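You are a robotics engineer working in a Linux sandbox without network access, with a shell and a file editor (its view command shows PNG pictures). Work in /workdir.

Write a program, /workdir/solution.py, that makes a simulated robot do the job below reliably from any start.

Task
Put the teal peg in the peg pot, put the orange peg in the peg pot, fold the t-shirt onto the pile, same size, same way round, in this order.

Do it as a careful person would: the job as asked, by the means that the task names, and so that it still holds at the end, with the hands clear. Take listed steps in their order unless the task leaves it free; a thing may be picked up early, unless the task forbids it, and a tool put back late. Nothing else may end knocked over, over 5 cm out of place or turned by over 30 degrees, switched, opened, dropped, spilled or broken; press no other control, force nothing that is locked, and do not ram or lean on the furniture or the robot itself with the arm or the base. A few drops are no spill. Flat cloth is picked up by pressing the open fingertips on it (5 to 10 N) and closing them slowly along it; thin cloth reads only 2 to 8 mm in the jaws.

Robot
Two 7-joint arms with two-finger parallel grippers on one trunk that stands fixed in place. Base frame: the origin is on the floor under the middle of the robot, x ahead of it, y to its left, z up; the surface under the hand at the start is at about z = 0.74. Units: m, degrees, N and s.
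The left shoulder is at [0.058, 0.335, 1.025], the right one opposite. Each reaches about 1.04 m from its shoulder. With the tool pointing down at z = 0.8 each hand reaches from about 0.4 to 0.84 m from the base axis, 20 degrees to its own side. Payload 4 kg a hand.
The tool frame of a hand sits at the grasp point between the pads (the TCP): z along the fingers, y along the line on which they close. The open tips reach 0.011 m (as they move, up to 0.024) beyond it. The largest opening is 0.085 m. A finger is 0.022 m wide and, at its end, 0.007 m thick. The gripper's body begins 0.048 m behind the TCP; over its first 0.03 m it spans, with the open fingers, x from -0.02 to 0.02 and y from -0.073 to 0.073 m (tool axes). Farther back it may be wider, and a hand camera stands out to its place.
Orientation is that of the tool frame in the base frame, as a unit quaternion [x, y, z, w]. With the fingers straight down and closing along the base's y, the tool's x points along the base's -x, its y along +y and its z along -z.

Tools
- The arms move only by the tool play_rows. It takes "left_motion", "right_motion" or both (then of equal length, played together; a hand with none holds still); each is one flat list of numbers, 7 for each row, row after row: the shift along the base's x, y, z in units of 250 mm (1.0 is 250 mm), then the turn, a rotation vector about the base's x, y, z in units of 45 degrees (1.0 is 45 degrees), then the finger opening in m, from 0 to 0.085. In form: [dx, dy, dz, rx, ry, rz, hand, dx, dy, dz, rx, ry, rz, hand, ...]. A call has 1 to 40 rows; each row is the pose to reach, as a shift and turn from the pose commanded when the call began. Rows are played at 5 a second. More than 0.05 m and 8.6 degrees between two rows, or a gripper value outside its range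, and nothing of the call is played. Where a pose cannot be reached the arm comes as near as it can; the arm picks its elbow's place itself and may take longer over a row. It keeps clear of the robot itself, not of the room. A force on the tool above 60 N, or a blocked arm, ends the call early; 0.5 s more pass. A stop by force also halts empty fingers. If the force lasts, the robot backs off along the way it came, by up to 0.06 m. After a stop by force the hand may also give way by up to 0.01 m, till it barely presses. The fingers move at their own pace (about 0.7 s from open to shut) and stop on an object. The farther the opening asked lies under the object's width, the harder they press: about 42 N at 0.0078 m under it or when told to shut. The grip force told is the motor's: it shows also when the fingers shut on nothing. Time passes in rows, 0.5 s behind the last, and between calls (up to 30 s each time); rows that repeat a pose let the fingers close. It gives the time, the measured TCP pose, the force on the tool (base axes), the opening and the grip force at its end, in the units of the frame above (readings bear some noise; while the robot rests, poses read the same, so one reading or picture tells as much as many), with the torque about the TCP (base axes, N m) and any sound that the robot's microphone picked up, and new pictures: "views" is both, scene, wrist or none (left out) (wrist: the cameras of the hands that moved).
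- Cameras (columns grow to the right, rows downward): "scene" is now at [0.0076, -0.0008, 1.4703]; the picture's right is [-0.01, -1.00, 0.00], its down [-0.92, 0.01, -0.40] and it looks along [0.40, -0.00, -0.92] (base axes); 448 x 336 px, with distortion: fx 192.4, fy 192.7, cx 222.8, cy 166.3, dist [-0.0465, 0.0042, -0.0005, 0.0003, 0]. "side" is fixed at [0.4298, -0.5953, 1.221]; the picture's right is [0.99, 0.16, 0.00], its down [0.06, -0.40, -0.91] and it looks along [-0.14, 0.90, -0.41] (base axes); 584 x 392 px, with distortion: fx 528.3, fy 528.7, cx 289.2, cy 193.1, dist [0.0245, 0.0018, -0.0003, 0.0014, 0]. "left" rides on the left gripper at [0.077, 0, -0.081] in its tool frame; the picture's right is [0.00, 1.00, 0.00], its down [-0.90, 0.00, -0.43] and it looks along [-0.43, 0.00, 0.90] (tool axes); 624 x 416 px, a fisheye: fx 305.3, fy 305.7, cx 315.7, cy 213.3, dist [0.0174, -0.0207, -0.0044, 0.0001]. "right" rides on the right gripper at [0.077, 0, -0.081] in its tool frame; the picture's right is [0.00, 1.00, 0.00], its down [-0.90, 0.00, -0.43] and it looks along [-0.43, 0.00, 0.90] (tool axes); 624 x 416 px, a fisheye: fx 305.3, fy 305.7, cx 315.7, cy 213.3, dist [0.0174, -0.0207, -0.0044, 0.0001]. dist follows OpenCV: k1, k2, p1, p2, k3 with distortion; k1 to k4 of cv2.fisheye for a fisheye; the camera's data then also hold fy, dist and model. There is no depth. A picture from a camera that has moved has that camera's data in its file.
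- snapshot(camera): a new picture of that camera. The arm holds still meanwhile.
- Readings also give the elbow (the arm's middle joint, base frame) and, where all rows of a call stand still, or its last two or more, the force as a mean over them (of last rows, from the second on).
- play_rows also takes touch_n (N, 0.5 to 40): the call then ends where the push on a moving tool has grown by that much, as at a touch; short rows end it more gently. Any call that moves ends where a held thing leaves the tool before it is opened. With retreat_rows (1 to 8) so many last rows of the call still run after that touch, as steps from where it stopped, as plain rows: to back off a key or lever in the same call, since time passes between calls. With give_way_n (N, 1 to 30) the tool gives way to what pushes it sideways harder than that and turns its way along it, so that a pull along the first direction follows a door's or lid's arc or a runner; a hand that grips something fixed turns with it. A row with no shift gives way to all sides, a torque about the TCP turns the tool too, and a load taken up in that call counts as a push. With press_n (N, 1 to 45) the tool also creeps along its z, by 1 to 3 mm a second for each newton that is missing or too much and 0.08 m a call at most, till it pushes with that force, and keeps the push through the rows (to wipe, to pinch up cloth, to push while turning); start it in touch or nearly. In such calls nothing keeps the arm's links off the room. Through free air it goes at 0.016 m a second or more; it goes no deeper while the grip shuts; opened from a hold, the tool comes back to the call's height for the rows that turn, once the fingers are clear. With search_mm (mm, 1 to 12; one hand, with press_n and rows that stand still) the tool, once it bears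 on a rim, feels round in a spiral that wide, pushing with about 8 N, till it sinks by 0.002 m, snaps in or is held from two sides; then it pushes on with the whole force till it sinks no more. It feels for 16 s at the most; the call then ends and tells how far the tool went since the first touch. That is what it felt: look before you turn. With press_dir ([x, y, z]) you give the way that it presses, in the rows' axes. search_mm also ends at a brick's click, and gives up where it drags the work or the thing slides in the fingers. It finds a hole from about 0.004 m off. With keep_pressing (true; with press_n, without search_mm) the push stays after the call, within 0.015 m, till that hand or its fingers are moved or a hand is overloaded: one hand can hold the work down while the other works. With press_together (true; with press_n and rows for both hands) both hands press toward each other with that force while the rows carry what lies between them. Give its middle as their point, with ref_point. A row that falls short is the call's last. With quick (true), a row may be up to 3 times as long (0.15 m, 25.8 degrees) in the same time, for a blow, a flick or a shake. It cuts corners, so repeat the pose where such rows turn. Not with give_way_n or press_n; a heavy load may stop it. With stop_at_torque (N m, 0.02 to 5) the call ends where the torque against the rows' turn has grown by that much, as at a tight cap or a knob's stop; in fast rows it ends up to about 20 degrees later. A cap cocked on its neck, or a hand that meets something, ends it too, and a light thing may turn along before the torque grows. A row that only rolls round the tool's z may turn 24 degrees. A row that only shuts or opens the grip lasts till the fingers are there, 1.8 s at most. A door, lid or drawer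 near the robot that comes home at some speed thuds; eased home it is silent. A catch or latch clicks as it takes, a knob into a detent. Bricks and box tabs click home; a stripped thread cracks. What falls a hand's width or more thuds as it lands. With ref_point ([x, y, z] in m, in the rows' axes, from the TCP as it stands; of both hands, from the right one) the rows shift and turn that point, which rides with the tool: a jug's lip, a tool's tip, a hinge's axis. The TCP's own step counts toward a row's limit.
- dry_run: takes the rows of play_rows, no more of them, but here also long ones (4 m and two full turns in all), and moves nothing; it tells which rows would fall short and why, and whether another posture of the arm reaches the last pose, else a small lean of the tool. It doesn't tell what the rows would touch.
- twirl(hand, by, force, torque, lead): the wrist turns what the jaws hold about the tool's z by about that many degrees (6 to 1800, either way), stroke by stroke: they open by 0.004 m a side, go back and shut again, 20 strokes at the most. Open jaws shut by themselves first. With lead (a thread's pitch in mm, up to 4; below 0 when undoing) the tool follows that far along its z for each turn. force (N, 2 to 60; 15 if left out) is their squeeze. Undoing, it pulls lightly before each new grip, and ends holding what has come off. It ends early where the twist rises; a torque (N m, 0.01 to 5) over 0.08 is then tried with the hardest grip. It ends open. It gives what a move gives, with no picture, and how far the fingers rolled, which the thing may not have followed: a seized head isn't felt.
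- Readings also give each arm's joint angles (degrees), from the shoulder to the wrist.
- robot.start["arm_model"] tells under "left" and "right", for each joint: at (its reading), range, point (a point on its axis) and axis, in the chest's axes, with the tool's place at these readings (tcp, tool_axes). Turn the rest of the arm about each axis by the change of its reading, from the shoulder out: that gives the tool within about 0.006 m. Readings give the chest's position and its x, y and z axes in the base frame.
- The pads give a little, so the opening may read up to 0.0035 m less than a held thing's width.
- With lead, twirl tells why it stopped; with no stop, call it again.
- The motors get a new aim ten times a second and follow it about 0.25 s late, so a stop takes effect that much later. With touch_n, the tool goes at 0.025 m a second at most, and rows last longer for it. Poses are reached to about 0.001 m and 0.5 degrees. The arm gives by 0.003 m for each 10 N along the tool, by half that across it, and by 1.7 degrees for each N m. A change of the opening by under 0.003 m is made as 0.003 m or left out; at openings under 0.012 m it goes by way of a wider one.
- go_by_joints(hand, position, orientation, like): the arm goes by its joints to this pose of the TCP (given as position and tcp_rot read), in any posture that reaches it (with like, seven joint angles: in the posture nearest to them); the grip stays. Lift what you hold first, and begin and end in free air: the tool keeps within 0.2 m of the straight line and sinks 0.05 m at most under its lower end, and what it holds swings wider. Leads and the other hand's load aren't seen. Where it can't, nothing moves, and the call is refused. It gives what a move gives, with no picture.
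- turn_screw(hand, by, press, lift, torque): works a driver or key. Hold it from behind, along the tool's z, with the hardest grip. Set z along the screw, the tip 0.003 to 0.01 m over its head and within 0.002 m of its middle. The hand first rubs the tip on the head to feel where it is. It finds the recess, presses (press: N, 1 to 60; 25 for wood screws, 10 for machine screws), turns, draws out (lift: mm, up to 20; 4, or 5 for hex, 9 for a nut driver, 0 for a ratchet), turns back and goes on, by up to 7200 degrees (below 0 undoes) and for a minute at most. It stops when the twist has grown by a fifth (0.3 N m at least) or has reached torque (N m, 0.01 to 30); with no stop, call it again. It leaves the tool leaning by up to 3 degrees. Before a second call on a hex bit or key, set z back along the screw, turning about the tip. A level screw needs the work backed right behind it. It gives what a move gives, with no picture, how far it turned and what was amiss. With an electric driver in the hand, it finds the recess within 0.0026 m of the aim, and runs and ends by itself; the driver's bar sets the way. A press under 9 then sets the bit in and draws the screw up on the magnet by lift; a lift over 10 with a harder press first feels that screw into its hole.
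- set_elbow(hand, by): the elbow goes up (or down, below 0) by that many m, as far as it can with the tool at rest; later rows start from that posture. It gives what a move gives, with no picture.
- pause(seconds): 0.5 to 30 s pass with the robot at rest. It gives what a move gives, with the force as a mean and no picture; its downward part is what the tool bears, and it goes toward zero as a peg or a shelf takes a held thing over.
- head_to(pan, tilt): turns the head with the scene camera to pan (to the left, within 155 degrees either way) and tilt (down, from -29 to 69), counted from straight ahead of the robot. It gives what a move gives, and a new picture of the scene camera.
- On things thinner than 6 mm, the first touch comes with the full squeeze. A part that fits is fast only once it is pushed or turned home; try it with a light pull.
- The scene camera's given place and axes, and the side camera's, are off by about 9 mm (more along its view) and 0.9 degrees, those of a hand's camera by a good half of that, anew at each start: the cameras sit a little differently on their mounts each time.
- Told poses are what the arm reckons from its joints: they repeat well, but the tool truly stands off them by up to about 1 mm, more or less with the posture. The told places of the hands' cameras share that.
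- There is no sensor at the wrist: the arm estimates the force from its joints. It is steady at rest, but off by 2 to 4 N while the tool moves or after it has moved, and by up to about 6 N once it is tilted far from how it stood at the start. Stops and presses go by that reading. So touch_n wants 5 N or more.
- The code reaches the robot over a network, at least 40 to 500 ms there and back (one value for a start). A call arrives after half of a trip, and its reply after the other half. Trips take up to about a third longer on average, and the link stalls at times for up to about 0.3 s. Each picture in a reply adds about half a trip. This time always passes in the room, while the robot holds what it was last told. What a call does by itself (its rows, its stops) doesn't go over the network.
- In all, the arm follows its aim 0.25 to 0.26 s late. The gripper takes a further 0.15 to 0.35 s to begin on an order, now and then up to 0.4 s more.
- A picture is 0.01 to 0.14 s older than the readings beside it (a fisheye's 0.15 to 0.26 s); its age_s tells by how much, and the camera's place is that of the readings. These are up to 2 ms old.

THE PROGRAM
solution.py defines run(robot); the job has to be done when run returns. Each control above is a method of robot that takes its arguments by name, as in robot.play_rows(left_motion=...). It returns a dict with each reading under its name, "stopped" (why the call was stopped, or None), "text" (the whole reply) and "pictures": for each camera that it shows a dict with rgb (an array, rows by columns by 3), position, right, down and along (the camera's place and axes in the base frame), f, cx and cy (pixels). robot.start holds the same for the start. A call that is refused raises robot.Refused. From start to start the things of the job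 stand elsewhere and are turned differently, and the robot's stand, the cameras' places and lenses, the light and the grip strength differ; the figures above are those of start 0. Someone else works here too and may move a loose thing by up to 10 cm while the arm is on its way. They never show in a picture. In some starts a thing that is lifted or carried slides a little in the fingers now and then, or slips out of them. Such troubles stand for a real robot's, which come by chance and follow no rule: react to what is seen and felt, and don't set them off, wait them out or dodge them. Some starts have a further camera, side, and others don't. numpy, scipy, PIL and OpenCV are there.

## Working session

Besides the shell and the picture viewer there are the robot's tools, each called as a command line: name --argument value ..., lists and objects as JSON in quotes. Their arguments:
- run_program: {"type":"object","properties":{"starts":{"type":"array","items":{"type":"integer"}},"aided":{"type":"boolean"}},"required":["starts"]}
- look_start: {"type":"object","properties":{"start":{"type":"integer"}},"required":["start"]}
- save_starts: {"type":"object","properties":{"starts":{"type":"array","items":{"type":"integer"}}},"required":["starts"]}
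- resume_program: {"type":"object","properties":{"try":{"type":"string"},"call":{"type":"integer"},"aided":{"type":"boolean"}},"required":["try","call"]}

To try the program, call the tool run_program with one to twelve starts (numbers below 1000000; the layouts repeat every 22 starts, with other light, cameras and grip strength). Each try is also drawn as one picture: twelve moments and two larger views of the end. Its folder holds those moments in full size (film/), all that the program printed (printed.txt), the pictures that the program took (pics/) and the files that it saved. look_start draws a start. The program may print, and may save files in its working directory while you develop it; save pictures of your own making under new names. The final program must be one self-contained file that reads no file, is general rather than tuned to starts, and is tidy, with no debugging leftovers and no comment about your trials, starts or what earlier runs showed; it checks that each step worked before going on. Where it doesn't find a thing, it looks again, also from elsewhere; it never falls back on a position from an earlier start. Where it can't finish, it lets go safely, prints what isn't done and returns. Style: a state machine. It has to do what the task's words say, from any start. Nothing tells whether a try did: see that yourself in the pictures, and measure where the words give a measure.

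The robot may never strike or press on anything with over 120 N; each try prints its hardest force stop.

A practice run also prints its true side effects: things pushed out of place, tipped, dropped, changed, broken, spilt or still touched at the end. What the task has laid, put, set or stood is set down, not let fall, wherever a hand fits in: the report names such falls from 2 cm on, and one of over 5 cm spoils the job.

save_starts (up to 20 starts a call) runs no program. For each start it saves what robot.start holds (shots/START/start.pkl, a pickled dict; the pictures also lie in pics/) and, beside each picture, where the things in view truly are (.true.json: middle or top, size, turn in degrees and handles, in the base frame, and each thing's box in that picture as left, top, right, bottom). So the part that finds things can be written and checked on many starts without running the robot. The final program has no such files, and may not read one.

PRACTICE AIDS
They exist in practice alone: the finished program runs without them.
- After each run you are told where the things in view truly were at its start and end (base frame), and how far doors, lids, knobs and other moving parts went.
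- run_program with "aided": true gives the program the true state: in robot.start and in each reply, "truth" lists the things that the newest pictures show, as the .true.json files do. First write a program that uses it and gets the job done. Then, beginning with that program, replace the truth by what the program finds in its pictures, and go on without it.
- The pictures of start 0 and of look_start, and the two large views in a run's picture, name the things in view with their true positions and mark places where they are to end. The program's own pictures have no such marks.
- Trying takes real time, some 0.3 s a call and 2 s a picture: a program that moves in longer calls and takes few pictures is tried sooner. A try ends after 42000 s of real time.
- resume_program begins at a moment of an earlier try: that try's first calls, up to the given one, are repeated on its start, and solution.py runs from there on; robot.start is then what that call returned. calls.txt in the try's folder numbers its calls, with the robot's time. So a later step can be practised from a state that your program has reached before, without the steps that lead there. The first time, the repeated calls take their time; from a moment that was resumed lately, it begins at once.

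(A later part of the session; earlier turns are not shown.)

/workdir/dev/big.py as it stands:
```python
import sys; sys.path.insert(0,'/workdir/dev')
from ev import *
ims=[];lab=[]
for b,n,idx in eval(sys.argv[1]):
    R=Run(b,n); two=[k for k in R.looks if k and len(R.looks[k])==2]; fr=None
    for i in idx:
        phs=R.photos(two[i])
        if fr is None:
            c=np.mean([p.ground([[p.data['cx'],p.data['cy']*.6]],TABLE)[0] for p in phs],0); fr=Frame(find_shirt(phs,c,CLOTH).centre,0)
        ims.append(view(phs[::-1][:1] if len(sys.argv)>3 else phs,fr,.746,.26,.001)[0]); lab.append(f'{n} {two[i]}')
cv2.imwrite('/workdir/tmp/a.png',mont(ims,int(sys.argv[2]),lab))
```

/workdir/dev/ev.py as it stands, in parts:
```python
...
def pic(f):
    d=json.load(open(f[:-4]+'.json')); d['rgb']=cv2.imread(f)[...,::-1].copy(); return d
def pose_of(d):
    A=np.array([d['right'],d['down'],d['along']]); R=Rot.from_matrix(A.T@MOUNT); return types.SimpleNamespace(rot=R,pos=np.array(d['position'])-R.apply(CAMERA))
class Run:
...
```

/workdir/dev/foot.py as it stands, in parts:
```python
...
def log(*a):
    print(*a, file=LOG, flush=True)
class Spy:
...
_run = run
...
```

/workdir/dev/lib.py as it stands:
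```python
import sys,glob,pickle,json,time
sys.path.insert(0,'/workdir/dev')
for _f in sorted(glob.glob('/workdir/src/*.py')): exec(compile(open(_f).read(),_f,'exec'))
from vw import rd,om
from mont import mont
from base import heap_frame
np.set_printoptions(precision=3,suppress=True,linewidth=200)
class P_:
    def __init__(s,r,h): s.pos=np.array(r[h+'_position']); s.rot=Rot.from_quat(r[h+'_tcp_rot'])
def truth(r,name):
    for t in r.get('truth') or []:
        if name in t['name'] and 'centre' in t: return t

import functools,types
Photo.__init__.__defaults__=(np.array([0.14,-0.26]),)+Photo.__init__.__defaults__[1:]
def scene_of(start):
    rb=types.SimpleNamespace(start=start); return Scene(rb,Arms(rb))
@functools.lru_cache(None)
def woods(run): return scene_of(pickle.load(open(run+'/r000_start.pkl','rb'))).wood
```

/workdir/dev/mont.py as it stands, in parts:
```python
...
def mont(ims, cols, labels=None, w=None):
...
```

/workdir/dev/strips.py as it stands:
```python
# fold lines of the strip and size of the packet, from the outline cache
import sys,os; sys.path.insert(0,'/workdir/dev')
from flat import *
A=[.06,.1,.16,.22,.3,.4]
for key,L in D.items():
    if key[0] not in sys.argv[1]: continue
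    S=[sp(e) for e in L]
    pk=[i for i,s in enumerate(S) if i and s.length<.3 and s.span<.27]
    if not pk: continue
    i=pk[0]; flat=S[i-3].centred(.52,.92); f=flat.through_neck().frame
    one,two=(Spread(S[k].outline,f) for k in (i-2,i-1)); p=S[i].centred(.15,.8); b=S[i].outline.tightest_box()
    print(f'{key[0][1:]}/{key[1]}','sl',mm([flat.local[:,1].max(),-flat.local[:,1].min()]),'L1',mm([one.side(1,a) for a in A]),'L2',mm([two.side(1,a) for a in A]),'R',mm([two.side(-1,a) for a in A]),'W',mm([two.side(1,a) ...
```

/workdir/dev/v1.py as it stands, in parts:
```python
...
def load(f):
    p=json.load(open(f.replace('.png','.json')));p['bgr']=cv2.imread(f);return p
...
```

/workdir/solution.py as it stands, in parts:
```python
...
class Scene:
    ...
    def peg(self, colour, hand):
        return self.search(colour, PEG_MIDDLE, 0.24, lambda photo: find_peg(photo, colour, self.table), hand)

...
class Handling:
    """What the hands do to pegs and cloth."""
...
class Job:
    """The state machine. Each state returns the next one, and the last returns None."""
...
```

View /workdir/tmp/a.png

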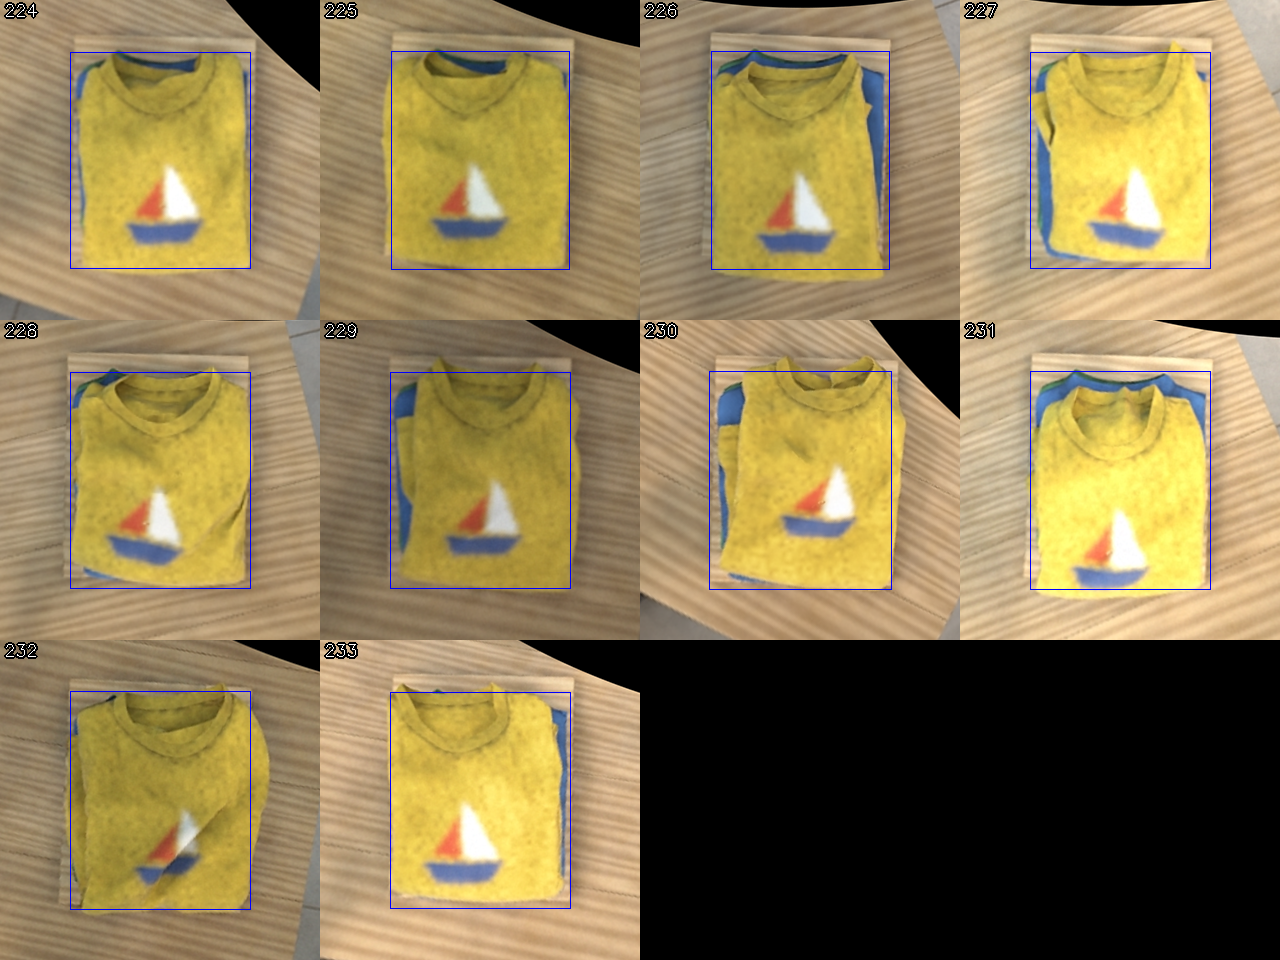

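```bash
cd /workdir; cat dev/flat.py | head -40; python dev/strips.py 021,022,023,024,025 2>&1 | cut -c1-230
```

```text
import sys,os; sys.path.insert(0,'/workdir/dev')
from ev import *
D=pickle.load(open('/workdir/tmp/outl.pkl','rb'))
def sp(e): return Spread(Outline(e[1],np.zeros(len(e[1]))),Frame(e[3],e[2]))
def neck2(self):
    lefts = np.arange(-0.11, 0.11, 0.002); ends = [self.end(-1, left) for left in lefts]; probes = np.array([0.022, 0.041, 0.045, 0.049, 0.066])
    def so(middle):
        corners = []
        for sign in (1, -1):
            inside, *corner, outside = np.interp(middle + sign * probes, lefts, ends); corners.append((inside + outside) / 2 - min(corner))
        return (min(corners) + np.mean(corners)) / 2
    m=max(np.arange(-0.04, 0.04, 0.001), key=so); return m,so(m)
if __name__=='__main__':
  for key,L in D.items():
    if key[0] not in sys.argv[1]: continue
    o=f'{key[0][1:]}/{key[1]}'
    for e in L[1:]:
        s=sp(e)
        if s.length<.33 or s.width(.52,.92)<.28: continue
        s=s.centred(.52,.92); m,q=neck2(s)
        o+=f" | L{s.length*1e3:.0f} n{m*1e3:.0f} q{q*1e3:.0f} sh{mm([s.end(-1,m+.115),s.end(-1,m-.115)])} sl{mm([s.local[:,1].max(),-s.local[:,1].min()])}".replace(', ',',')
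    print(o)
22/330 sl [199, 218] L1 [96, 93, 85, 88, 89, 91] L2 [95, 91, 84, 84, 82, 85] R [80, 81, 83, 87, 90, 85] W [175, 172, 167, 171, 172, 171] pk [223, 183, 174, 178]
22/333 sl [207, 241] L1 [90, 88, 85, 86, 86, 86] L2 [95, 94, 89, 88, 85, 80] R [53, 54, 55, 56, 62, 68] W [148, 148, 144, 144, 146, 148] pk [239, 166, 163, 167]
22/337 sl [210, 209] L1 [98, 95, 91, 91, 89, 82] L2 [98, 94, 88, 89, 89, 87] R [71, 73, 75, 80, 82, 84] W [169, 167, 164, 168, 171, 171] pk [246, 198, 180, 201]
22/339 sl [202, 234] L1 [90, 90, 88, 89, 83, 69] L2 [91, 91, 87, 88, 82, 77] R [85, 88, 80, 83, 81, 78] W [176, 180, 168, 171, 164, 155] pk [224, 174, 166, 174]
22/340 sl [194, 245] L1 [99, 100, 96, 95, 89, 69] L2 [99, 100, 97, 96, 92, 78] R [81, 84, 79, 77, 86, 97] W [180, 184, 176, 174, 178, 175] pk [234, 180, 177, 180]
22/342 sl [209, 238] L1 [87, 91, 85, 83, 77, 65] L2 [88, 91, 83, 80, 76, 72] R [77, 81, 82, 84, 84, 81] W [164, 172, 165, 164, 160, 153] pk [241, 168, 163, 168]
22/343 sl [206, 221] L1 [79, 80, 80, 82, 82, 73] L2 [77, 77, 75, 76, 76, 73] R [82, 86, 84, 84, 85, 82] W [158, 163, 158, 160, 161, 155] pk [222, 168, 166, 168]
22/345 sl [212, 237] L1 [86, 85, 82, 83, 79, 68] L2 [84, 82, 78, 79, 79, 80] R [80, 83, 82, 80, 76, 63] W [164, 165, 160, 159, 156, 144] pk [233, 164, 159, 163]
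22/347 sl [235, 228] L1 [82, 83, 79, 80, 78, 69] L2 [85, 84, 79, 78, 82, 85] R [92, 95, 92, 91, 89, 78] W [177, 180, 171, 169, 171, 164] pk [229, 183, 177, 180]
22/348 sl [216, 227] L1 [93, 94, 87, 88, 81, 66] L2 [94, 95, 86, 86, 84, 78] R [88, 91, 87, 85, 87, 84] W [182, 185, 174, 171, 171, 161] pk [234, 179, 172, 176]
22/350 sl [245, 245] L1 [82, 85, 85, 87, 85, 85] L2 [78, 81, 77, 77, 77, 82] R [77, 81, 84, 87, 89, 91] W [155, 162, 162, 165, 166, 173] pk [235, 174, 171, 174]
22/351 sl [201, 229] L1 [70, 73, 74, 76, 82, 81] L2 [68, 72, 75, 79, 88, 95] R [99, 99, 94, 85, 87, 85] W [167, 171, 169, 165, 175, 180] pk [236, 183, 180, 187]
23/352 sl [199, 230] L1 [95, 86, 92, 94, 93, 78] L2 [98, 91, 95, 98, 99, 89] R [90, 93, 86, 80, 79, 69] W [188, 184, 182, 178, 178, 159] pk [235, 197, 187, 197]
23/354 sl [187, 222] L1 [82, 83, 83, 82, 78, 63] L2 [80, 81, 79, 77, 74, 65] R [87, 88, 86, 87, 83, 81] W [168, 169, 165, 164, 157, 145] pk [221, 171, 163, 169]
23/355 sl [214, 215] L1 [82, 79, 78, 84, 87, 85] L2 [79, 77, 72, 76, 76, 76] R [83, 87, 87, 90, 92, 89] W [162, 163, 159, 165, 168, 165] pk [240, 173, 171, 174]
23/358 sl [236, 179] L1 [84, 86, 84, 85, 87, 89] L2 [84, 86, 84, 84, 85, 84] R [92, 96, 98, 96, 97, 97] W [176, 182, 182, 180, 181, 181] pk [237, 185, 184, 185]
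23/359 sl [210, 218] L1 [92, 89, 84, 86, 87, 84] L2 [91, 88, 81, 80, 82, 85] R [81, 83, 85, 86, 86, 80] W [172, 172, 166, 166, 167, 165] pk [229, 178, 172, 178]
23/362 sl [219, 249] L1 [88, 91, 89, 86, 81, 67] L2 [85, 87, 83, 82, 81, 75] R [74, 77, 79, 79, 80, 80] W [159, 164, 162, 162, 161, 155] pk [230, 166, 163, 166]
23/363 sl [215, 217] L1 [87, 90, 89, 92, 89, 82] L2 [87, 89, 88, 90, 88, 80] R [80, 83, 82, 79, 78, 80] W [167, 172, 171, 169, 166, 160] pk [230, 182, 178, 183]
23/364 sl [217, 199] L1 [85, 87, 85, 84, 78, 64] L2 [106, 107, 98, 93, 85, 73] R [46, 52, 57, 64, 73, 82] W [151, 159, 156, 157, 159, 155] pk [223, 159, 156, 159]
23/367 sl [224, 242] L1 [91, 90, 84, 86, 80, 70] L2 [90, 90, 82, 84, 81, 80] R [74, 79, 81, 84, 83, 82] W [165, 169, 163, 168, 165, 162] pk [222, 175, 169, 172]
23/368 sl [209, 238] L1 [101, 100, 95, 92, 86, 70] L2 [100, 98, 90, 89, 86, 81] R [69, 73, 77, 81, 83, 84] W [169, 171, 167, 170, 169, 165] pk [241, 174, 172, 176]
23/372 sl [235, 242] L1 [100, 95, 89, 88, 83, 71] L2 [101, 96, 91, 90, 90, 90] R [81, 83, 84, 82, 79, 73] W [181, 179, 175, 172, 169, 163] pk [229, 182, 177, 182]
24/213 sl [196, 211] L1 [94, 94, 91, 92, 87, 78] L2 [96, 96, 90, 91, 91, 94] R [78, 79, 81, 78, 78, 73] W [175, 175, 171, 169, 169, 166] pk [230, 175, 169, 175]
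24/214 sl [200, 231] L1 [88, 94, 89, 90, 86, 77] L2 [87, 91, 83, 84, 85, 88] R [85, 86, 84, 79, 75, 69] W [171, 177, 167, 163, 160, 157] pk [239, 168, 164, 168]
24/215 sl [244, 202] L1 [84, 85, 81, 81, 77, 65] L2 [86, 85, 80, 80, 80, 80] R [81, 83, 86, 86, 86, 84] W [167, 168, 166, 166, 166, 164] pk [237, 173, 171, 173]
24/216 sl [233, 191] L1 [84, 84, 84, 86, 85, 87] L2 [82, 84, 81, 82, 82, 84] R [94, 96, 93, 92, 87, 79] W [176, 179, 174, 174, 169, 163] pk [241, 182, 177, 184]
24/217 sl [206, 209] L1 [92, 93, 92, 94, 91, 88] L2 [90, 94, 92, 95, 93, 88] R [84, 88, 81, 74, 74, 68] W [175, 183, 173, 169, 168, 156] pk [229, 180, 175, 181]
24/218 sl [235, 199] L1 [85, 86, 84, 88, 87, 78] L2 [82, 82, 79, 81, 82, 77] R [91, 94, 96, 94, 91, 88] W [173, 175, 175, 175, 173, 164] pk [212, 180, 177, 180]
24/219 sl [189, 225] L1 [85, 85, 84, 88, 90, 89] L2 [86, 84, 83, 87, 92, 98] R [74, 79, 80, 76, 73, 67] W [160, 163, 163, 163, 165, 165] pk [233, 170, 168, 170]
24/220 sl [236, 225] L1 [89, 87, 86, 87, 87, 86] L2 [89, 87, 84, 85, 85, 84] R [87, 90, 90, 87, 89, 84] W [176, 177, 174, 173, 174, 168] pk [232, 188, 179, 187]
24/221 sl [198, 218] L1 [90, 93, 89, 93, 92, 90] L2 [89, 91, 85, 85, 83, 80] R [79, 80, 80, 81, 81, 79] W [168, 171, 165, 165, 164, 159] pk [229, 176, 173, 175]
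24/222 sl [205, 223] L1 [90, 90, 89, 93, 94, 92] L2 [90, 92, 89, 91, 92, 90] R [93, 92, 91, 90, 87, 85] W [182, 184, 180, 181, 180, 175] pk [227, 192, 186, 191]
24/223 sl [195, 214] L1 [88, 86, 86, 87, 86, 79] L2 [88, 86, 83, 83, 84, 86] R [73, 77, 79, 80, 82, 79] W [161, 163, 162, 163, 166, 165] pk [214, 174, 171, 174]
25/224 sl [202, 233] L1 [88, 91, 90, 94, 91, 84] L2 [82, 84, 82, 83, 82, 76] R [76, 81, 82, 85, 88, 90] W [159, 165, 163, 168, 170, 166] pk [241, 175, 172, 175]
25/225 sl [233, 215] L1 [88, 92, 90, 91, 90, 80] L2 [89, 92, 91, 94, 93, 90] R [86, 89, 85, 84, 81, 76] W [175, 181, 177, 178, 174, 166] pk [230, 182, 177, 182]
25/226 sl [243, 227] L1 [84, 87, 85, 89, 89, 89] L2 [84, 87, 83, 85, 83, 79] R [71, 76, 77, 79, 80, 79] W [155, 162, 159, 164, 162, 158] pk [237, 168, 164, 168]
25/227 sl [242, 218] L1 [77, 80, 81, 82, 81, 88] L2 [76, 80, 80, 81, 76, 80] R [70, 76, 76, 78, 84, 92] W [146, 156, 156, 159, 160, 173] pk [227, 179, 172, 179]
25/228 sl [232, 187] L1 [85, 84, 84, 83, 88, 88] L2 [84, 83, 82, 81, 81, 75] R [88, 88, 86, 93, 97, 92] W [172, 171, 168, 174, 178, 168] pk [226, 182, 178, 181]
25/229 sl [222, 208] L1 [83, 85, 83, 84, 84, 76] L2 [83, 84, 82, 83, 89, 93] R [95, 96, 93, 92, 84, 79] W [178, 180, 175, 175, 174, 172] pk [242, 183, 176, 186]
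25/230 sl [226, 200] L1 [82, 84, 81, 84, 82, 77] L2 [76, 79, 74, 77, 80, 84] R [86, 91, 90, 92, 89, 82] W [162, 170, 165, 169, 169, 166] pk [222, 172, 170, 172]
25/231 sl [232, 216] L1 [81, 87, 84, 85, 82, 69] L2 [81, 86, 83, 84, 85, 78] R [77, 80, 80, 78, 80, 74] W [158, 167, 162, 162, 165, 152] pk [231, 170, 168, 170]
25/232 sl [239, 203] L1 [81, 85, 84, 85, 80, 70] L2 [82, 87, 84, 86, 85, 85] R [102, 104, 92, 81, 85, 75] W [183, 191, 177, 167, 169, 160] pk [225, 190, 181, 187]
25/233 sl [241, 216] L1 [75, 75, 78, 81, 80, 70] L2 [72, 70, 72, 74, 74, 74] R [92, 94, 94, 93, 92, 87] W [164, 164, 166, 167, 166, 161] pk [216, 171, 169, 171]
```

```bash
cd /workdir; ls runs/025_start233 runs/025_start233/film; cat runs/025_start233/printed.txt; ls runs/025_start233/pics | head -60; tail -5 runs/025_start233/calls.txt; cat dev/foot.py dev/var.py
```

```text
runs/025_start233:
calls.txt
film
film.png
pics
printed.txt
solution.py

runs/025_start233/film:
00_0s.png
01_18s.png
02_39s.png
03_59s.png
04_78s.png
05_101s.png
06_132s.png
07_156s.png
08_194s.png
09_229s.png
10_278s.png
11_321s.png
000_left.json
000_left.png
000_right.json
000_right.png
000_scene.json
000_scene.png
000_side.json
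000_side.png
006_scene.json
006_scene.png
007_right.json
007_right.png
009_left.json
009_left.png
011_left.json
011_left.png
018_left.json
018_left.png
030_left.json
030_left.png
031_left.json
031_left.png
043_left.json
043_left.png
045_left.json
045_left.png
048_right.json
048_right.png
059_left.json
059_left.png
059_right.json
059_right.png
070_left.json
070_left.png
070_right.json
070_right.png
080_left.json
080_left.png
080_right.json
080_right.png
095_left.json
095_left.png
095_right.json
095_right.png
111_left.json
111_left.png
111_right.json
111_right.png
118_left.json
118_left.png
118_right.json
118_right.png
121_right.json
121_right.png
130_right.json
130_right.png
133_left.json
133_left.png
98 308.1 s play_rows
99 311.5 s play_rows
100 313.7 s play_rows
101 317.1 s play_rows
102 321.1 s play_rows


# ---- development harness
import time, os, re, sys, pickle, traceback
T0 = time.time()
N = int(re.search(r"start(\d+)", os.getcwd()).group(1))
LOG = open('log.txt', 'w')
TAG = ['init']; CNT = [0]
def log(*a):
    print(*a, file=LOG, flush=True)
class Spy:
    def __init__(s, robot):
        s.r = robot; s.start = robot.start; s.Refused = robot.Refused
    def __getattr__(s, name):
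        f = getattr(s.r, name)
        def g(**k):
            CNT[0] += 1
            try: r = f(**k)
            except s.Refused as e:
                log(CNT[0], TAG[0], name, 'REFUSED', e); raise
            n = max([len(k[m]) // 7 for m in ('left_motion', 'right_motion') if m in k], default=0)
            who = sys._getframe(1); chain = []
            while who and len(chain) < 6:
                chain.append(who.f_code.co_name); who = who.f_back
            chain = [c for c in chain if c not in ('play', 'move', 'g', 'run', '<lambda>', 'w')][:2]
            if 'left_position' in r:
                log(f"{CNT[0]} [+{time.time()-T0:.0f}] {TAG[0]} {'<'.join(chain)} {name} n{n} t{r['time_s']} {r['stopped'] or ''}",
                    *[f"| {h[0]} {np.round(r[h+'_position'],3).tolist()} F{r[h+'_wrist_force']} w{r[h+'_gripper_width']} j{np.round(r[h+'_joint angles']).astype(int).tolist()}" for h in HANDS if name != 'play_rows' or h + '_motion' in k])
            for l in r['text'].split('\n'):
                if not re.match(r'(time_s|left_|right_|left joints|right joints|chest|head pan)', l): log('     !', l[:300])
            if r.get('pictures'):
                for t in r.get('truth') or []:
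                    if 'yellow' in t['name'] and 'own_corners' in t: log('      TRUE own', t['own_corners'], 'neck', t['neck'], 'open', t['lies_open'], 'top', t['top_z'], 'corners', t['corners']); break
                pickle.dump(r, open(f'r{CNT[0]:03d}_{TAG[0]}.pkl', 'wb'))
            return r
        return g
def _wrap_state(name):
    f = getattr(Job, name)
    def w(self):
        TAG[0] = name; log('==', name); return f(self)
    w.__name__ = name; setattr(Job, name, w)
for _n, _v in list(vars(Job).items()):
    if callable(_v) and hasattr(_v, '__code__') and _v.__code__.co_argcount == 1 and _n not in ('run', 'not_done', 'first_ready'): _wrap_state(_n)
_smooth = Job.smooth_out
def smooth_out(self):
    r = _smooth(self)
    return self.free_shoulders if FORCE and not self.visits[self.free_shoulders] else r
Job.smooth_out = smooth_out
_recover = Job.recover
def recover(self, state):
    log('== RECOVER', traceback.format_exc().split('\n')[-6:-2]); return _recover(self, state)
Job.recover = recover
_carry = Handling.carry
def carry(self, *a, **k):
    _carry(self, *a, **k)
    if (SNAP or TAG[0] == 'free_shoulders') and 'side' in self.arms.robot.start['pictures']: self.arms.robot.snapshot(camera='side')
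Handling.carry = carry
_pinch = Handling.pinch
def pinch(self, grips, *a, **k):
    c = CNT[0] + 1; ok = _pinch(self, grips, *a, **k)
    log('    PINCH', dict(tag=TAG[0], call=c, hands={h: (p.tips.round(4).tolist(), round(float(p.yaw), 1), float(p.grip), float(self.arms.width(h))) for h, p in ((h, g.pose) for h, g in ok.items())}))
    return ok
Handling.pinch = pinch
_flight = Transfer.flight
def flight(self):
    log('    SHORT', round(float(self.shortfall), 3), self.skew, self.behind); return _flight(self)
Transfer.flight = flight
_shift = Stacking.shift
def shift(self, outline, by):
    log('    SHIFT', np.round(by, 4).tolist()); return _shift(self, outline, by)
Stacking.shift = shift
_finish = Job.finish
def finish(self):
    log('    STACKED', self.stacked)
    while NUDGES:
        TAG[0] = 'nudge'; pile = self.scene.pile
        outline = find_shirt(self.scene.photos, pile.centre, PILE_TOP + 0.012)
        self.stacking.shift(outline, pile.frame.point(*NUDGES.pop(0)) - pile.centre); self.scene.on_pile()
    return _finish(self)
Job.finish = finish
def _spy_result(cls, name):
    f = getattr(cls, name)
    def w(self, *a, **k):
        v = f(self, *a, **k)
        d = lambda fr: dict(origin=np.round(fr.origin, 4).tolist(), angle=round(float(fr.angle), 1))
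        if isinstance(v, Frame): log('   ', name, d(v))
        elif isinstance(v, Box): log('   ', name, a[0], d(v.frame), round(v.length, 3), round(v.width, 3))
        elif isinstance(v, Spread): log('   ', name, d(v.frame), 'len', round(v.length, 3), 'area', round(v.outline.area, 4))
        pickle.dump({h: self.offset[h] for h in HANDS}, open('offsets.pkl', 'wb'))
        return v
    setattr(cls, name, w)
for _n in ('lane', 'search', 'spread'): _spy_result(Scene, _n)
def resume(robot, batch, call, state):
    d = f'/workdir/runs/{batch}_start{N}'
    first = pickle.load(open(d + '/r000_start.pkl', 'rb')); pickle.dump(first, open('r000_start.pkl', 'wb'))
    spy = Spy(robot); spy.start = {**first, **robot.start, 'pictures': first['pictures']}; CNT[0] = call
    job = Job(spy); scene = job.scene; spy.start = first; scene.wood = Job(spy).scene.wood; job.arms.reading = robot.start
    scene.offset = pickle.load(open(d + '/offsets.pkl', 'rb')); scene.clarity = both(lambda h: 1.0)
    scene.table = find_table(Photo(first['pictures']['scene'], scene.wood['scene']))
    keep = {}
    for l in open(d + '/log.txt'):
        m = re.match(r'(\d+) \[', l)
        if m and int(m.group(1)) > call: break
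        m = re.match(r' +(search \w+|spread) (\{.*\}) (?:len )?(\S+) (?:area )?(\S+)', l)
        if m: keep[m.group(1)] = l; f = eval(m.group(2)); keep[m.group(1), 0] = Box(Frame(np.array(f['origin']), f['angle']), float(m.group(3)), float(m.group(4)))
    for k, l in keep.items():
        if isinstance(k, str): log(l.rstrip())
    scene.pile, scene.pot = keep['search pile', 0], keep['search pot', 0]; scene.mat = scene.pot
    scene.roughly.update(pile=scene.pile.centre, pot=scene.pot.centre)
    b = keep['spread', 0]
    pickle.dump(robot.start, open(f'r{call:03d}_resumed.pkl', 'wb')); pickle.dump(scene.offset, open('offsets.pkl', 'wb'))
    if all(h in robot.start['pictures'] for h in HANDS):
        job.shirt = Spread(find_shirt([scene.photo(h) for h in HANDS], b.frame.point(b.length / 2, 0), CLOTH), b.frame)
        job.shirt = job.shirt.centred(*((0.52, 0.92) if 'side' in state or 'smooth' in state else (0.15, 0.8))) if state != 'fold_right_side' else job.shirt
    job.survey = getattr(job, state)
    try: job.run()
    except Stuck as reason: print('Stuck:', reason)
_run = run
def run(robot):
    globals().update(VAR.get(N, {})); log(VAR.get(N, {}))
    try:
        if N in RESUME: return resume(robot, *RESUME[N])
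        pickle.dump(robot.start, open('r000_start.pkl', 'wb'))
        _run(Spy(robot))
    except Exception:
        log(traceback.format_exc()); print(traceback.format_exc()[-300:])
SNAP = False
RESUME = {}
NUDGES = []
FORCE = False
VAR = {}
```

```bash
cd /workdir; python dev/big.py "[('025',233,[-4,-3,-2]),('025',232,[-4,-3,-2])]" 3
```

```text
(no output)
```

View /workdir/tmp/a.png

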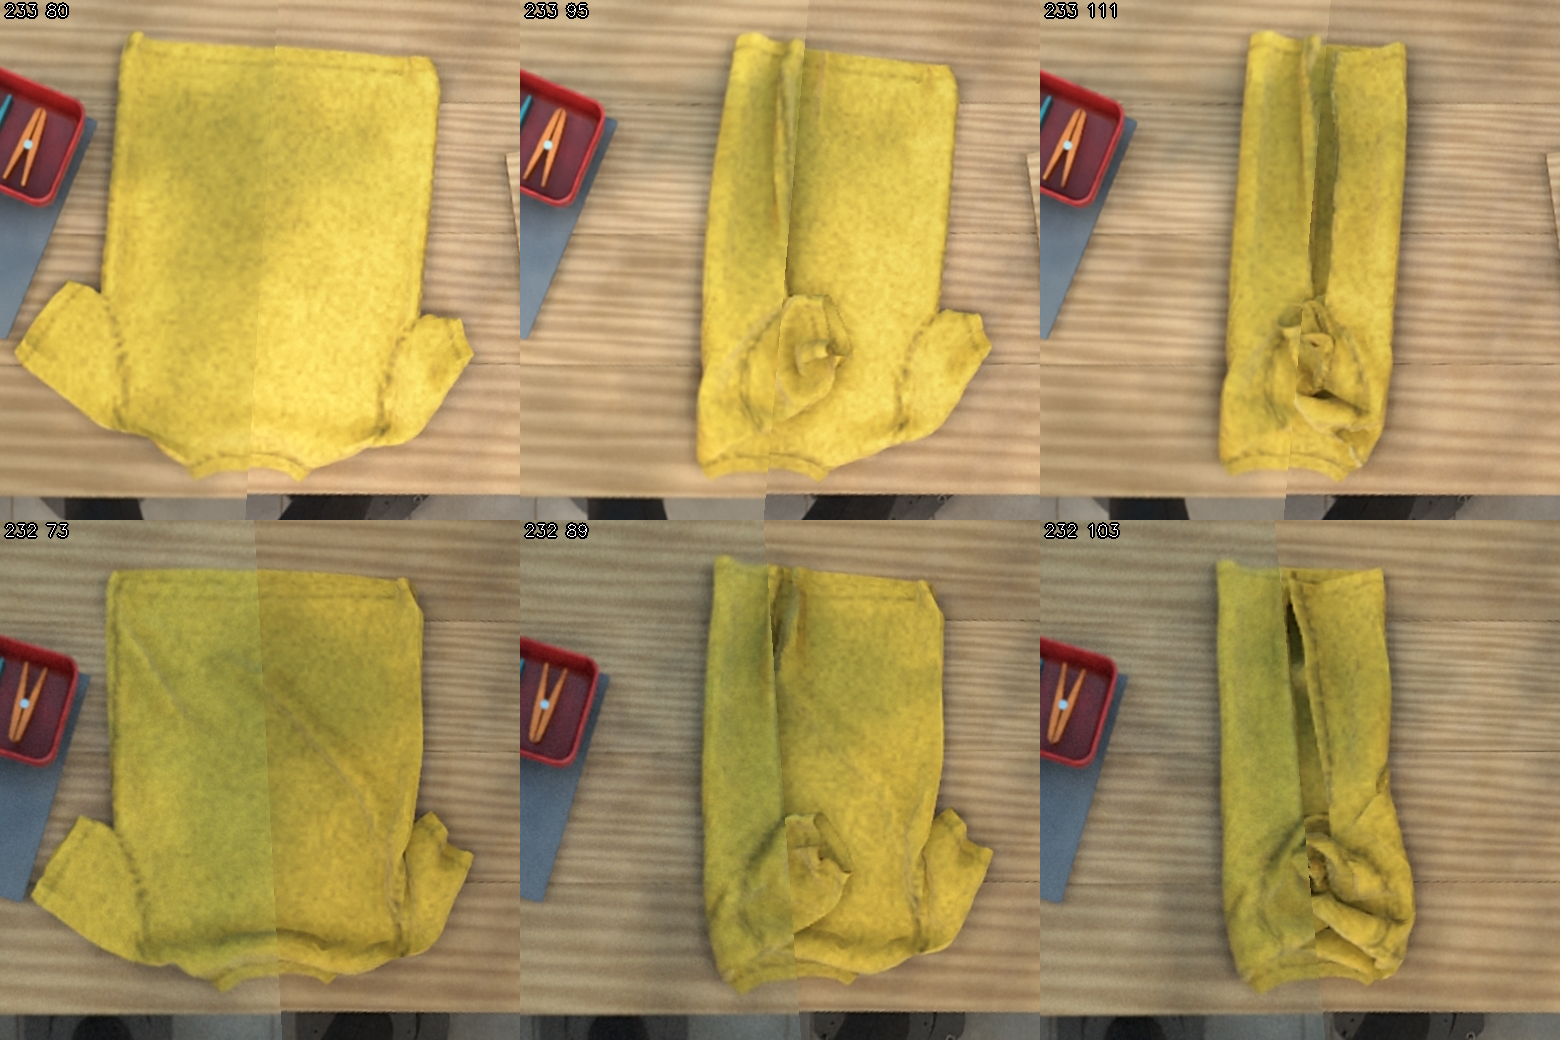

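```bash
cd /workdir; python dev/shear.py 021,022,023,024,025 2>&1 | cut -c1-200; grep -h "TRUE own" runs/023_start36[2-4]/log.txt | tail -3; cat dev/comp.py | head -30
```

```text
skew short | before: left right fold dcollar dshoulder L span W | after | overhang back collar right left, mid | turn
22/351  10   0 |    2    1   -7   -7   -4  227  173  163 |    6   13   -2  -16  -31  210  190  171 |   -4   -4    3    8    4 | 21
22/330  20   0 |   -0   -1   -2   -6    2  223  183  174 |    3   -0   -3   -5   -5  234  175  167 |   -1   18    4   -9   -8 | 18
22/333  20   0 |    1   -2    1  -10   40  239  166  163 |    5    2   -3   10   33  231  162  150 |    9    5   -3  -15   -7 | -2
22/337  20   0 |   -3   -2   -5  -16  -41  246  198  180 |   11    1  -10   12   -2  212  191  176 |    7  -12   -8   18    8 | -20
22/339  20   0 |   -1   -1    0    1   -6  224  174  166 |    9    3   -0    4    2  222  189  175 |   -6   11    9    0   -8 | 12
22/340  20   0 |   -1    1    4   -6    7  234  180  177 |   11    3    2    6   11  229  206  188 |    0   10   22    1  -13 | 32
22/343  20   0 |    1   -0    1    0   -5  222  168  166 |    1    5   -3    1   -2  216  175  165 |   -0   -1   -5    1    4 | 15
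22/348  20   0 |   -2    1    0  -12   -6  234  179  171 |    9    3    1    5   -3  216  191  179 |    2   -2    1   10    2 | -7
23/352  20   0 |   -3    1   -0   15   19  235  197  188 |   -8   -1   -5    1   24  223  209  202 |    9   -4    7   20    5 | 11
23/354  20   0 |   -5    3   -2   -2   -4  221  171  164 |    7   -0   -3    6   -7  215  187  179 |   -5    3   -2   10    3 | -22
23/355  20   0 |   -1    0    3    9   -8  240  173  171 |    5    7   -4    7   13  229  178  165 |    5    6   -7    3    4 | -2
23/358  20   0 |   -0    0   -2  -10  -11  237  185  184 |    7    2   -3   -5  -20  226  199  184 |   -1    9   11    9   -5 | -36
23/359  20   0 |    0    1   -2  -11  -12  229  178  173 |    9    2   -2    1   -4  208  180  168 |   -6   -1   -3    3   -1 | -22
23/362  20   0 |   -1    2    1   -0   23  230  166  163 |    6    3   -1    7  -11  230  168  157 |    5    6    4  -17  -12 | 29
23/368  20   0 |   -0   -0    4    3   14  241  174  172 |    7    4    3    6   15  230  186  176 |    3    9    2    5    1 | 8
22/347  20  12 |   -3    2   -1   -4   -9  229  183  178 |    5   -3   -2    8    1  236  185  176 |    4   15    4    2   -2 | 13
22/345  20  20 |   -2    2   -1   14    0  233  164  159 |    8    1    3   22   22  232  176  168 |    8    8   -3   -1   -2 | 23
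23/367  20  20 |   -1    2    0    3   14  222  175  169 |   13    2    1   27   15  233  192  174 |   -2   16    3    7   -4 | 28
23/372  30   4 |   -1    1   -3    3    1  229  182  178 |    6   -3   -1   16   14  227  186  172 |   -5   14    1    6   -1 | -19
22/350  30  16 |    2   -2   -2   -2   18  235  174  171 |    5   -4   -5   -7   -1  225  173  167 |    4    4  -14    7   11 | -16
23/363  30  28 |   -2    3    3    3  -13  230  182  178 |    4    2    0   16   14  233  188  175 |    7    5  -16   22   15 | -20
22/342  30  44 |   -1    1   -4   -9  -10  241  168  163 |   10    6    5   16   -6  238  186  172 |    1   19   17  -10  -14 | 8
23/364  30  52 |   -1    1    0   -6  -27  223  159  156 |    8    5    3   26  -15  242  178  164 |    3   23    5   -4   -5 | 15
24/213 nan nan |   -0    1    0   -7    8  230  175  169 |    2   -9   -4    1   17  225  188  172 |    5    4    6    1   -2 | 30
24/214 nan nan |    1   -1    1    4   -2  239  168  164 |    4   -2   -4    2    4  220  177  171 |    7   -5   -2   -0   -0 | 4
24/215 nan nan |    0    1   -3    1  -13  237  173  171 |    3   -7   -7   -2   50  232  184  180 |    5   10    2    3    1 | 20
24/216 nan nan |   -1    2   -4  -15  -18  241  182  177 |   -2   -1  -11  -21  -22  235  182  174 |   14    5   -3    4    4 | -14
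24/217 nan nan |   -2    0    5   18   18  229  180  175 |   10    8   -1   10    1  221  199  187 |   -4    6    9   10   -2 | -16
24/218 nan nan |   -2    3    1   -2    1  212  180  178 |    2   -5   -2    5   11  219  179  171 |   -3    4   -9   10   10 | -13
24/219 nan nan |   -1    0    3   18   -9  233  170  167 |    8    8    5    5  -14  210  183  168 |    6  -14   -3    7    4 | 29
24/220 nan nan |   -4    2   -3   -0   -6  232  188  182 |    4    6   -6   -1   -6  224  193  183 |    5    1   -1   12    7 | 15
24/221 nan nan |   -3    2   -2   -4    6  229  176  172 |   -0    2   -6   -9  -11  226  171  168 |   -0    9   -7   -2    3 | -4
24/222 nan nan |   -4    2   -0   -7    2  227  192  188 |    4    1    0    5   -1  220  197  189 |   -5    4    9    7   -3 | -23
24/223 nan nan |    0   -0   -2   -3   10  214  174  171 |   -2   -0   -1    8    8  223  172  165 |   -5   12   -2   -5   -3 | -4
25/224 nan nan |   -1    0    6    8   -5  241  175  172 |    4    3    1    3   10  223  174  165 |    6    1    1   -7   -6 | 24
25/225 nan nan |   -2    1   -0    3   -3  230  182  178 |    3   -3   -3   -3   -4  219  189  183 |    0    1    1    8    4 | 10
25/226 nan nan |   -1    2   -0   14  -22  237  168  164 |    2    6   -4   11   11  229  175  162 |   13   -2   -6    2    8 | -29
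25/227 nan nan |    3   -3   -0   -1  -13  227  179  172 |    5    1   -1    7  -16  218  183  159 |   -7    9    2    1  -11 | -22
25/228 nan nan |   -1    1   -2    4    0  226  182  178 |    1   -4   -5    6    2  218  182  174 |   -3    4    3   -1   -1 | -20
25/229 nan nan |   -0    1   -3   -2  -13  242  183  177 |    7   -2   -4   -5   -5  234  183  174 |    3   14   10   -8  -11 | 9
25/230 nan nan |   -1    1   -1   -4   30  222  172  171 |    4   -4   -4    1    5  233  187  174 |   -0   15   14   -9  -13 | 24
25/231 nan nan |   -1   -0   -1   -8   -9  231  170  168 |   -1   -5   -7    0    4  215  172  167 |   12  -14  -22   14   20 | -27
25/232 nan nan |    0   -2    4    8    6  225  190  181 |   -0  -11   -1    8   10  230  204  194 |    4    7   20    5   -3 | 10
25/233 nan nan |    0   -1    3   -4  -14  216  171  169 |    3    0   -2   -1  -14  217  176  168 |   -8    8   -7    3    5 | 14
      TRUE own [[0.865, -0.099, 0.75], [0.862, -0.111, 0.758], [0.772, -0.149, 0.76], [0.828, -0.092, 0.75]] neck [0.875, -0.113, 0.782] open 0.22 top 0.793 corners [[0.683, -0.169, 0.755], [0.888, -0.174, 0.765], [0.907, -0.056, 0.761], [0.696, -0.016, 0.755]]
      TRUE own [[0.833, -0.49, 0.799], [0.848, -0.506, 0.807], [0.774, -0.572, 0.807], [0.809, -0.504, 0.803]] neck [0.894, -0.503, 0.792] open 0.24 top 0.835 corners [[0.671, -0.478, 0.81], [0.702, -0.627, 0.805], [0.925, -0.546, 0.8], [0.858, -0.438, 0.801]]
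      TRUE own [[0.833, -0.49, 0.799], [0.848, -0.506, 0.807], [0.774, -0.572, 0.807], [0.809, -0.504, 0.803]] neck [0.894, -0.503, 0.792] open 0.24 top 0.835 corners [[0.671, -0.478, 0.81], [0.702, -0.627, 0.805], [0.925, -0.546, 0.8], [0.858, -0.438, 0.801]]
import sys; sys.path.insert(0,'/workdir/dev')
from flat import *
E=pickle.load(open('/workdir/tmp/ends2.pkl','rb')); rows=pickle.load(open('/workdir/tmp/shear.pkl','rb'))
G={}
for sk,sf,key,b,a,o,t in rows:
    if key in (('019',210),('017',200),('017',204),('023',352)) or sk==10: continue
    (c,an,L,W),pts=E[key]; q=Frame(c,an).local(pts[0])
    g='?' if sk!=sk else 'nopull' if sf<.003 else 'pull'
    G.setdefault(g,[]).append((q,L,W,key))
def over(q,L,W,t,dx,dy):
    q=q@np.array([unit(-t),unit(-t+90)]).T+[dx,dy]
    return np.array([-q[:,0].min()-L/2,q[:,0].max()-L/2,-q[:,1].min()-W/2,q[:,1].max()-W/2])*1e3
for g,l in G.items():
    print(g,len(l))
    for t in (0,-1,-2,-3,-4,-5,-6):
        O=np.array([over(q,L,W,t,0,0) for q,L,W,k in l]); m=O.mean(0); dx,dy=(m[0]-m[1])/2e3,(m[2]-m[3])/2e3
        O2=np.array([over(q,L,W,t,dx,dy) for q,L,W,k in l])
        print(t,m.round(1),'sd',O.std(0).round(1),'max mean',O.max(1).mean().round(1),'centred',O2.max(1).mean().round(1),np.sort(O2.max(1))[::-1][:6].round())
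```

```bash
cd /workdir; head -60 runs/025_start228/calls.txt | awk '{printf "%s:%s:%s  ", $1,$2,$4}'; echo; python - <<'E'
import sys; sys.path.insert(0,'/workdir/dev')
from ev import *
R=Run('025',228); ims=[];lab=[]
for k in sorted(R.looks):
    if 0<k<75:
        for h,f in R.looks[k].items():
            d=pic(f); p=pose_of(d); print(k,h,np.round(p.pos,3))
            ims.append(cv2.resize(cv2.imread(f),(416,277))); lab.append(f'{k} {h}')
cv2.imwrite('/workdir/tmp/a.png',mont(ims,4,lab))
E
```

```text
1:8.4:go_by_joints  2:16.3:go_by_joints  3:17.5:play_rows  4:18.9:head_to  5:21.1:play_rows  6:24.2:play_rows  7:27.1:play_rows  8:29.5:play_rows  9:31.6:play_rows  10:33.6:play_rows  11:34.6:play_rows  12:36.0:play_rows  13:37.7:play_rows  14:40.1:play_rows  15:42.0:play_rows  16:43.0:play_rows  17:44.4:play_rows  18:46.1:play_rows  19:48.4:play_rows  20:50.4:play_rows  21:51.4:play_rows  22:52.9:play_rows  23:54.7:play_rows  24:57.0:play_rows  25:58.9:play_rows  26:59.9:play_rows  27:61.3:play_rows  28:63.0:play_rows  29:65.3:play_rows  30:67.3:play_rows  31:68.9:play_rows  32:70.3:play_rows  33:72.2:play_rows  34:75.3:play_rows  35:76.7:play_rows  36:78.1:play_rows  37:80.1:play_rows  38:82.5:play_rows  39:86.9:play_rows  40:89.0:play_rows  41:90.6:play_rows  42:91.9:play_rows  43:95.1:play_rows  44:97.3:play_rows  45:98.5:play_rows  46:100.5:play_rows  47:102.2:play_rows  48:104.6:play_rows  49:106.5:play_rows  50:109.3:play_rows  51:111.1:play_rows  52:113.8:play_rows  53:115.2:play_rows  54:116.8:play_rows  55:118.5:play_rows  56:120.8:play_rows  57:124.9:play_rows  58:128.8:play_rows  59:133.7:play_rows  60:134.9:play_rows  
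7 right [ 0.521 -0.512  1.064]
10 left [0.478 0.238 0.962]
11 left [0.334 0.193 0.909]
18 left [0.349 0.203 0.909]
24 left [0.347 0.202 0.909]
31 left [0.347 0.204 0.91 ]
37 left [0.347 0.207 0.909]
49 left [0.511 0.252 0.962]
50 left [0.39  0.228 0.91 ]
61 left [0.508 0.252 0.962]
67 left [0.509 0.252 0.962]
73 left [0.509 0.252 0.963]
74 left [0.389 0.244 1.02 ]
```

View /workdir/tmp/a.png

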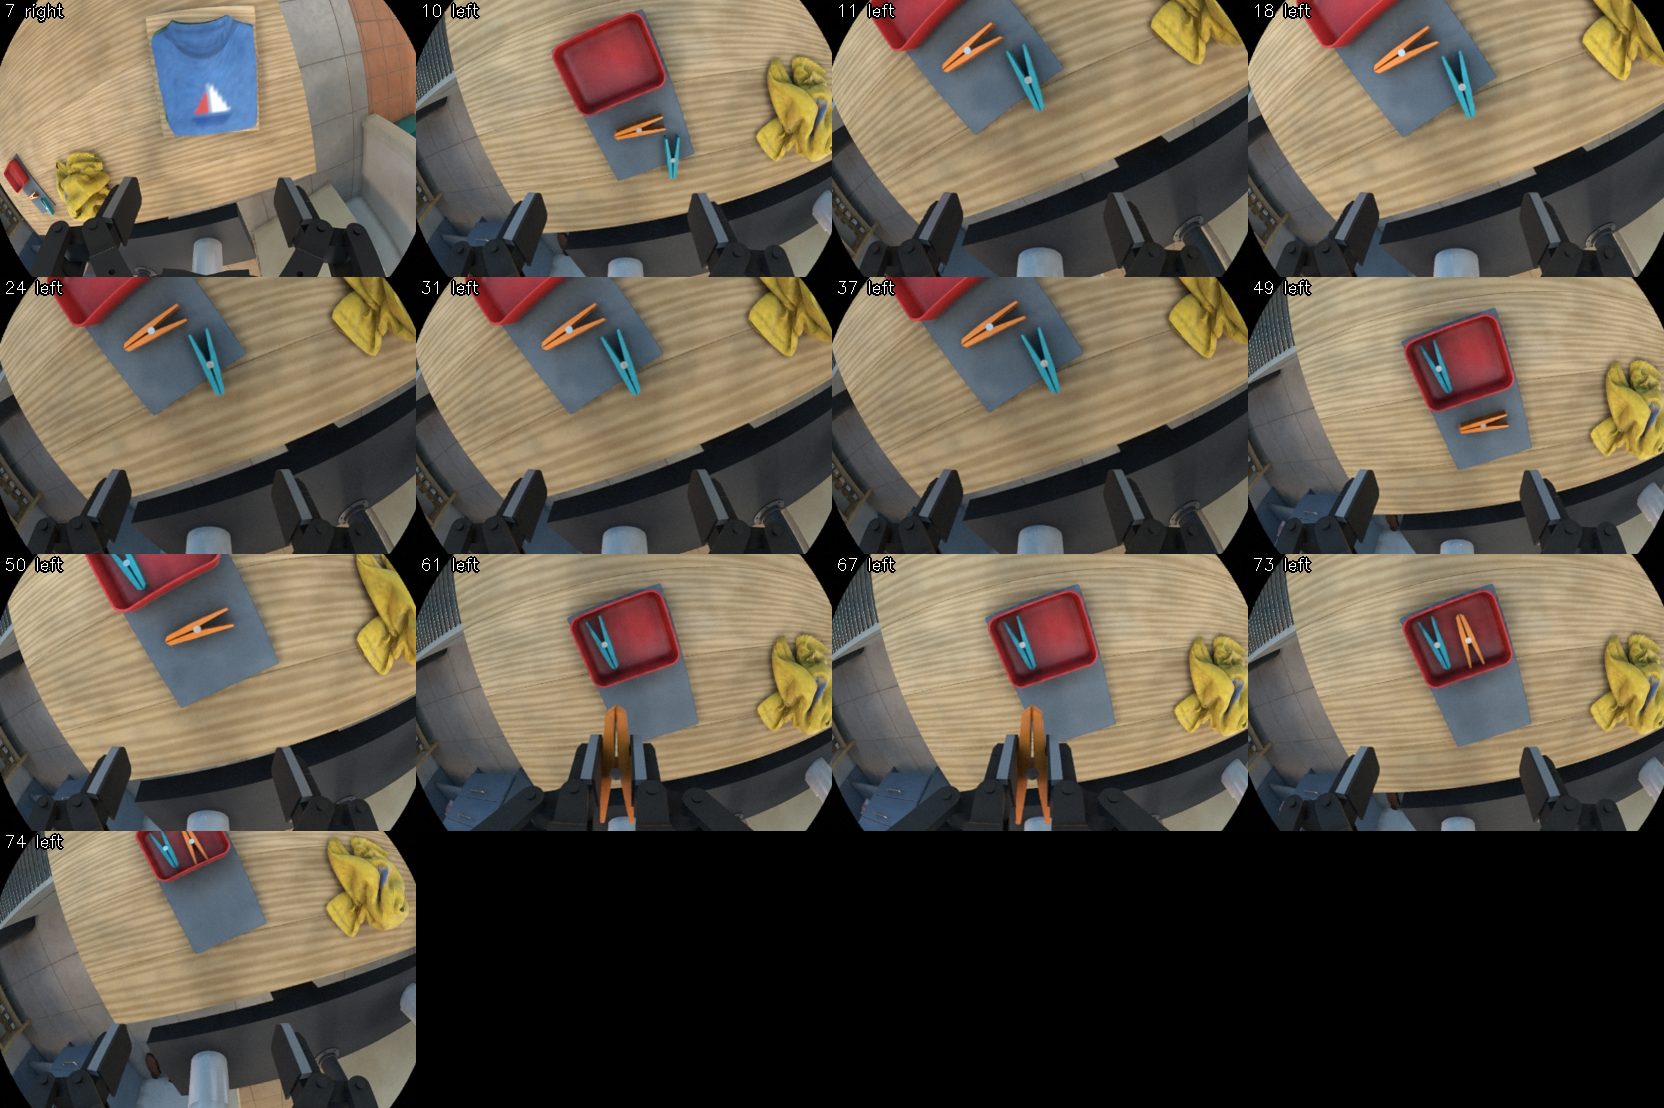

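save_starts --starts '[228]'

```text
shots/228: start.pkl, pics/000_scene.true.json, pics/000_right.true.json, pics/000_left.true.json, pics/000_side.true.json
```

```bash
cd /workdir; cat > dev/pegs_only.py <<'E'


def run(robot):
    first = pickle.load(open(f'/workdir/shots/{N}/start.pkl', 'rb'))
    spy = Spy(robot); spy.start = {**first, **robot.start, 'pictures': first['pictures']}
    Job.spread_by_cuffs = lambda self: None
    _take = Handling.take_peg
    def take(self, hand, peg):
        log('    PEG', np.round(peg.centre, 4), round(peg.frame.angle, 1), round(peg.length, 4), round(peg.width, 4)); return _take(self, hand, peg)
    Handling.take_peg = take
    try: _run(spy)
    except Exception: log(traceback.format_exc()); print(traceback.format_exc()[-300:])
E
cat src/*.py dev/foot.py dev/var.py dev/pegs_only.py > solution.py; ls shots/228
```

```text
pics
start.pkl
```

resume_program --try "025_start228" --call 3

```text
start 228: the program ran to its end; ended at 90 s after 34 calls; force stops 0; side effects: none; picture: runs/027_start228/film.png
truly, at the start (base frame, m): teal peg middle [0.381, 0.177, 0.754], turned -6.0 degrees; peg pot top [0.544, 0.236, 0.75], turned -80.0 degrees; orange peg middle [0.443, 0.219, 0.754], turned -86.0 degrees; yellow t-shirt middle [0.416, -0.095, 0.775], its own corners (two of the hem, then the upper outer ends) [[0.372, -0.106, 0.743], [0.413, -0.108, 0.741], [0.471, -0.16, 0.741], [0.383, 0.004, 0.741]], the middle of its top edge [0.467, -0.074, 0.746], 21% lying open; peg pot middle [0.544, 0.236, 0.766], turned -80.0 degrees; peg mat middle [0.48, 0.225, 0.743], turned -80.0 degrees
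truly, at the end (base frame, m): teal peg middle [0.541, 0.267, 0.758], turned 12.0 degrees; peg pot top [0.544, 0.237, 0.75], turned -80.0 degrees; orange peg middle [0.539, 0.226, 0.758], turned -171.0 degrees; yellow t-shirt middle [0.416, -0.095, 0.775], its own corners (two of the hem, then the upper outer ends) [[0.372, -0.106, 0.743], [0.413, -0.108, 0.741], [0.471, -0.16, 0.741], [0.383, 0.004, 0.741]], the middle of its top edge [0.467, -0.074, 0.746], 21% lying open; peg mat middle [0.48, 0.225, 0.743], turned -80.0 degrees; peg pot middle [0.544, 0.237, 0.766], turned -80.0 degrees; folded blue t-shirt middle [0.552, -0.519, 0.78], turned -104.0 degrees; folded green t-shirt middle [0.561, -0.519, 0.759], turned -107.0 degrees; clothes board middle [0.558, -0.516, 0.744], turned -106.0 degrees
Not done: the t-shirt isn't folded neatly on the pile
```

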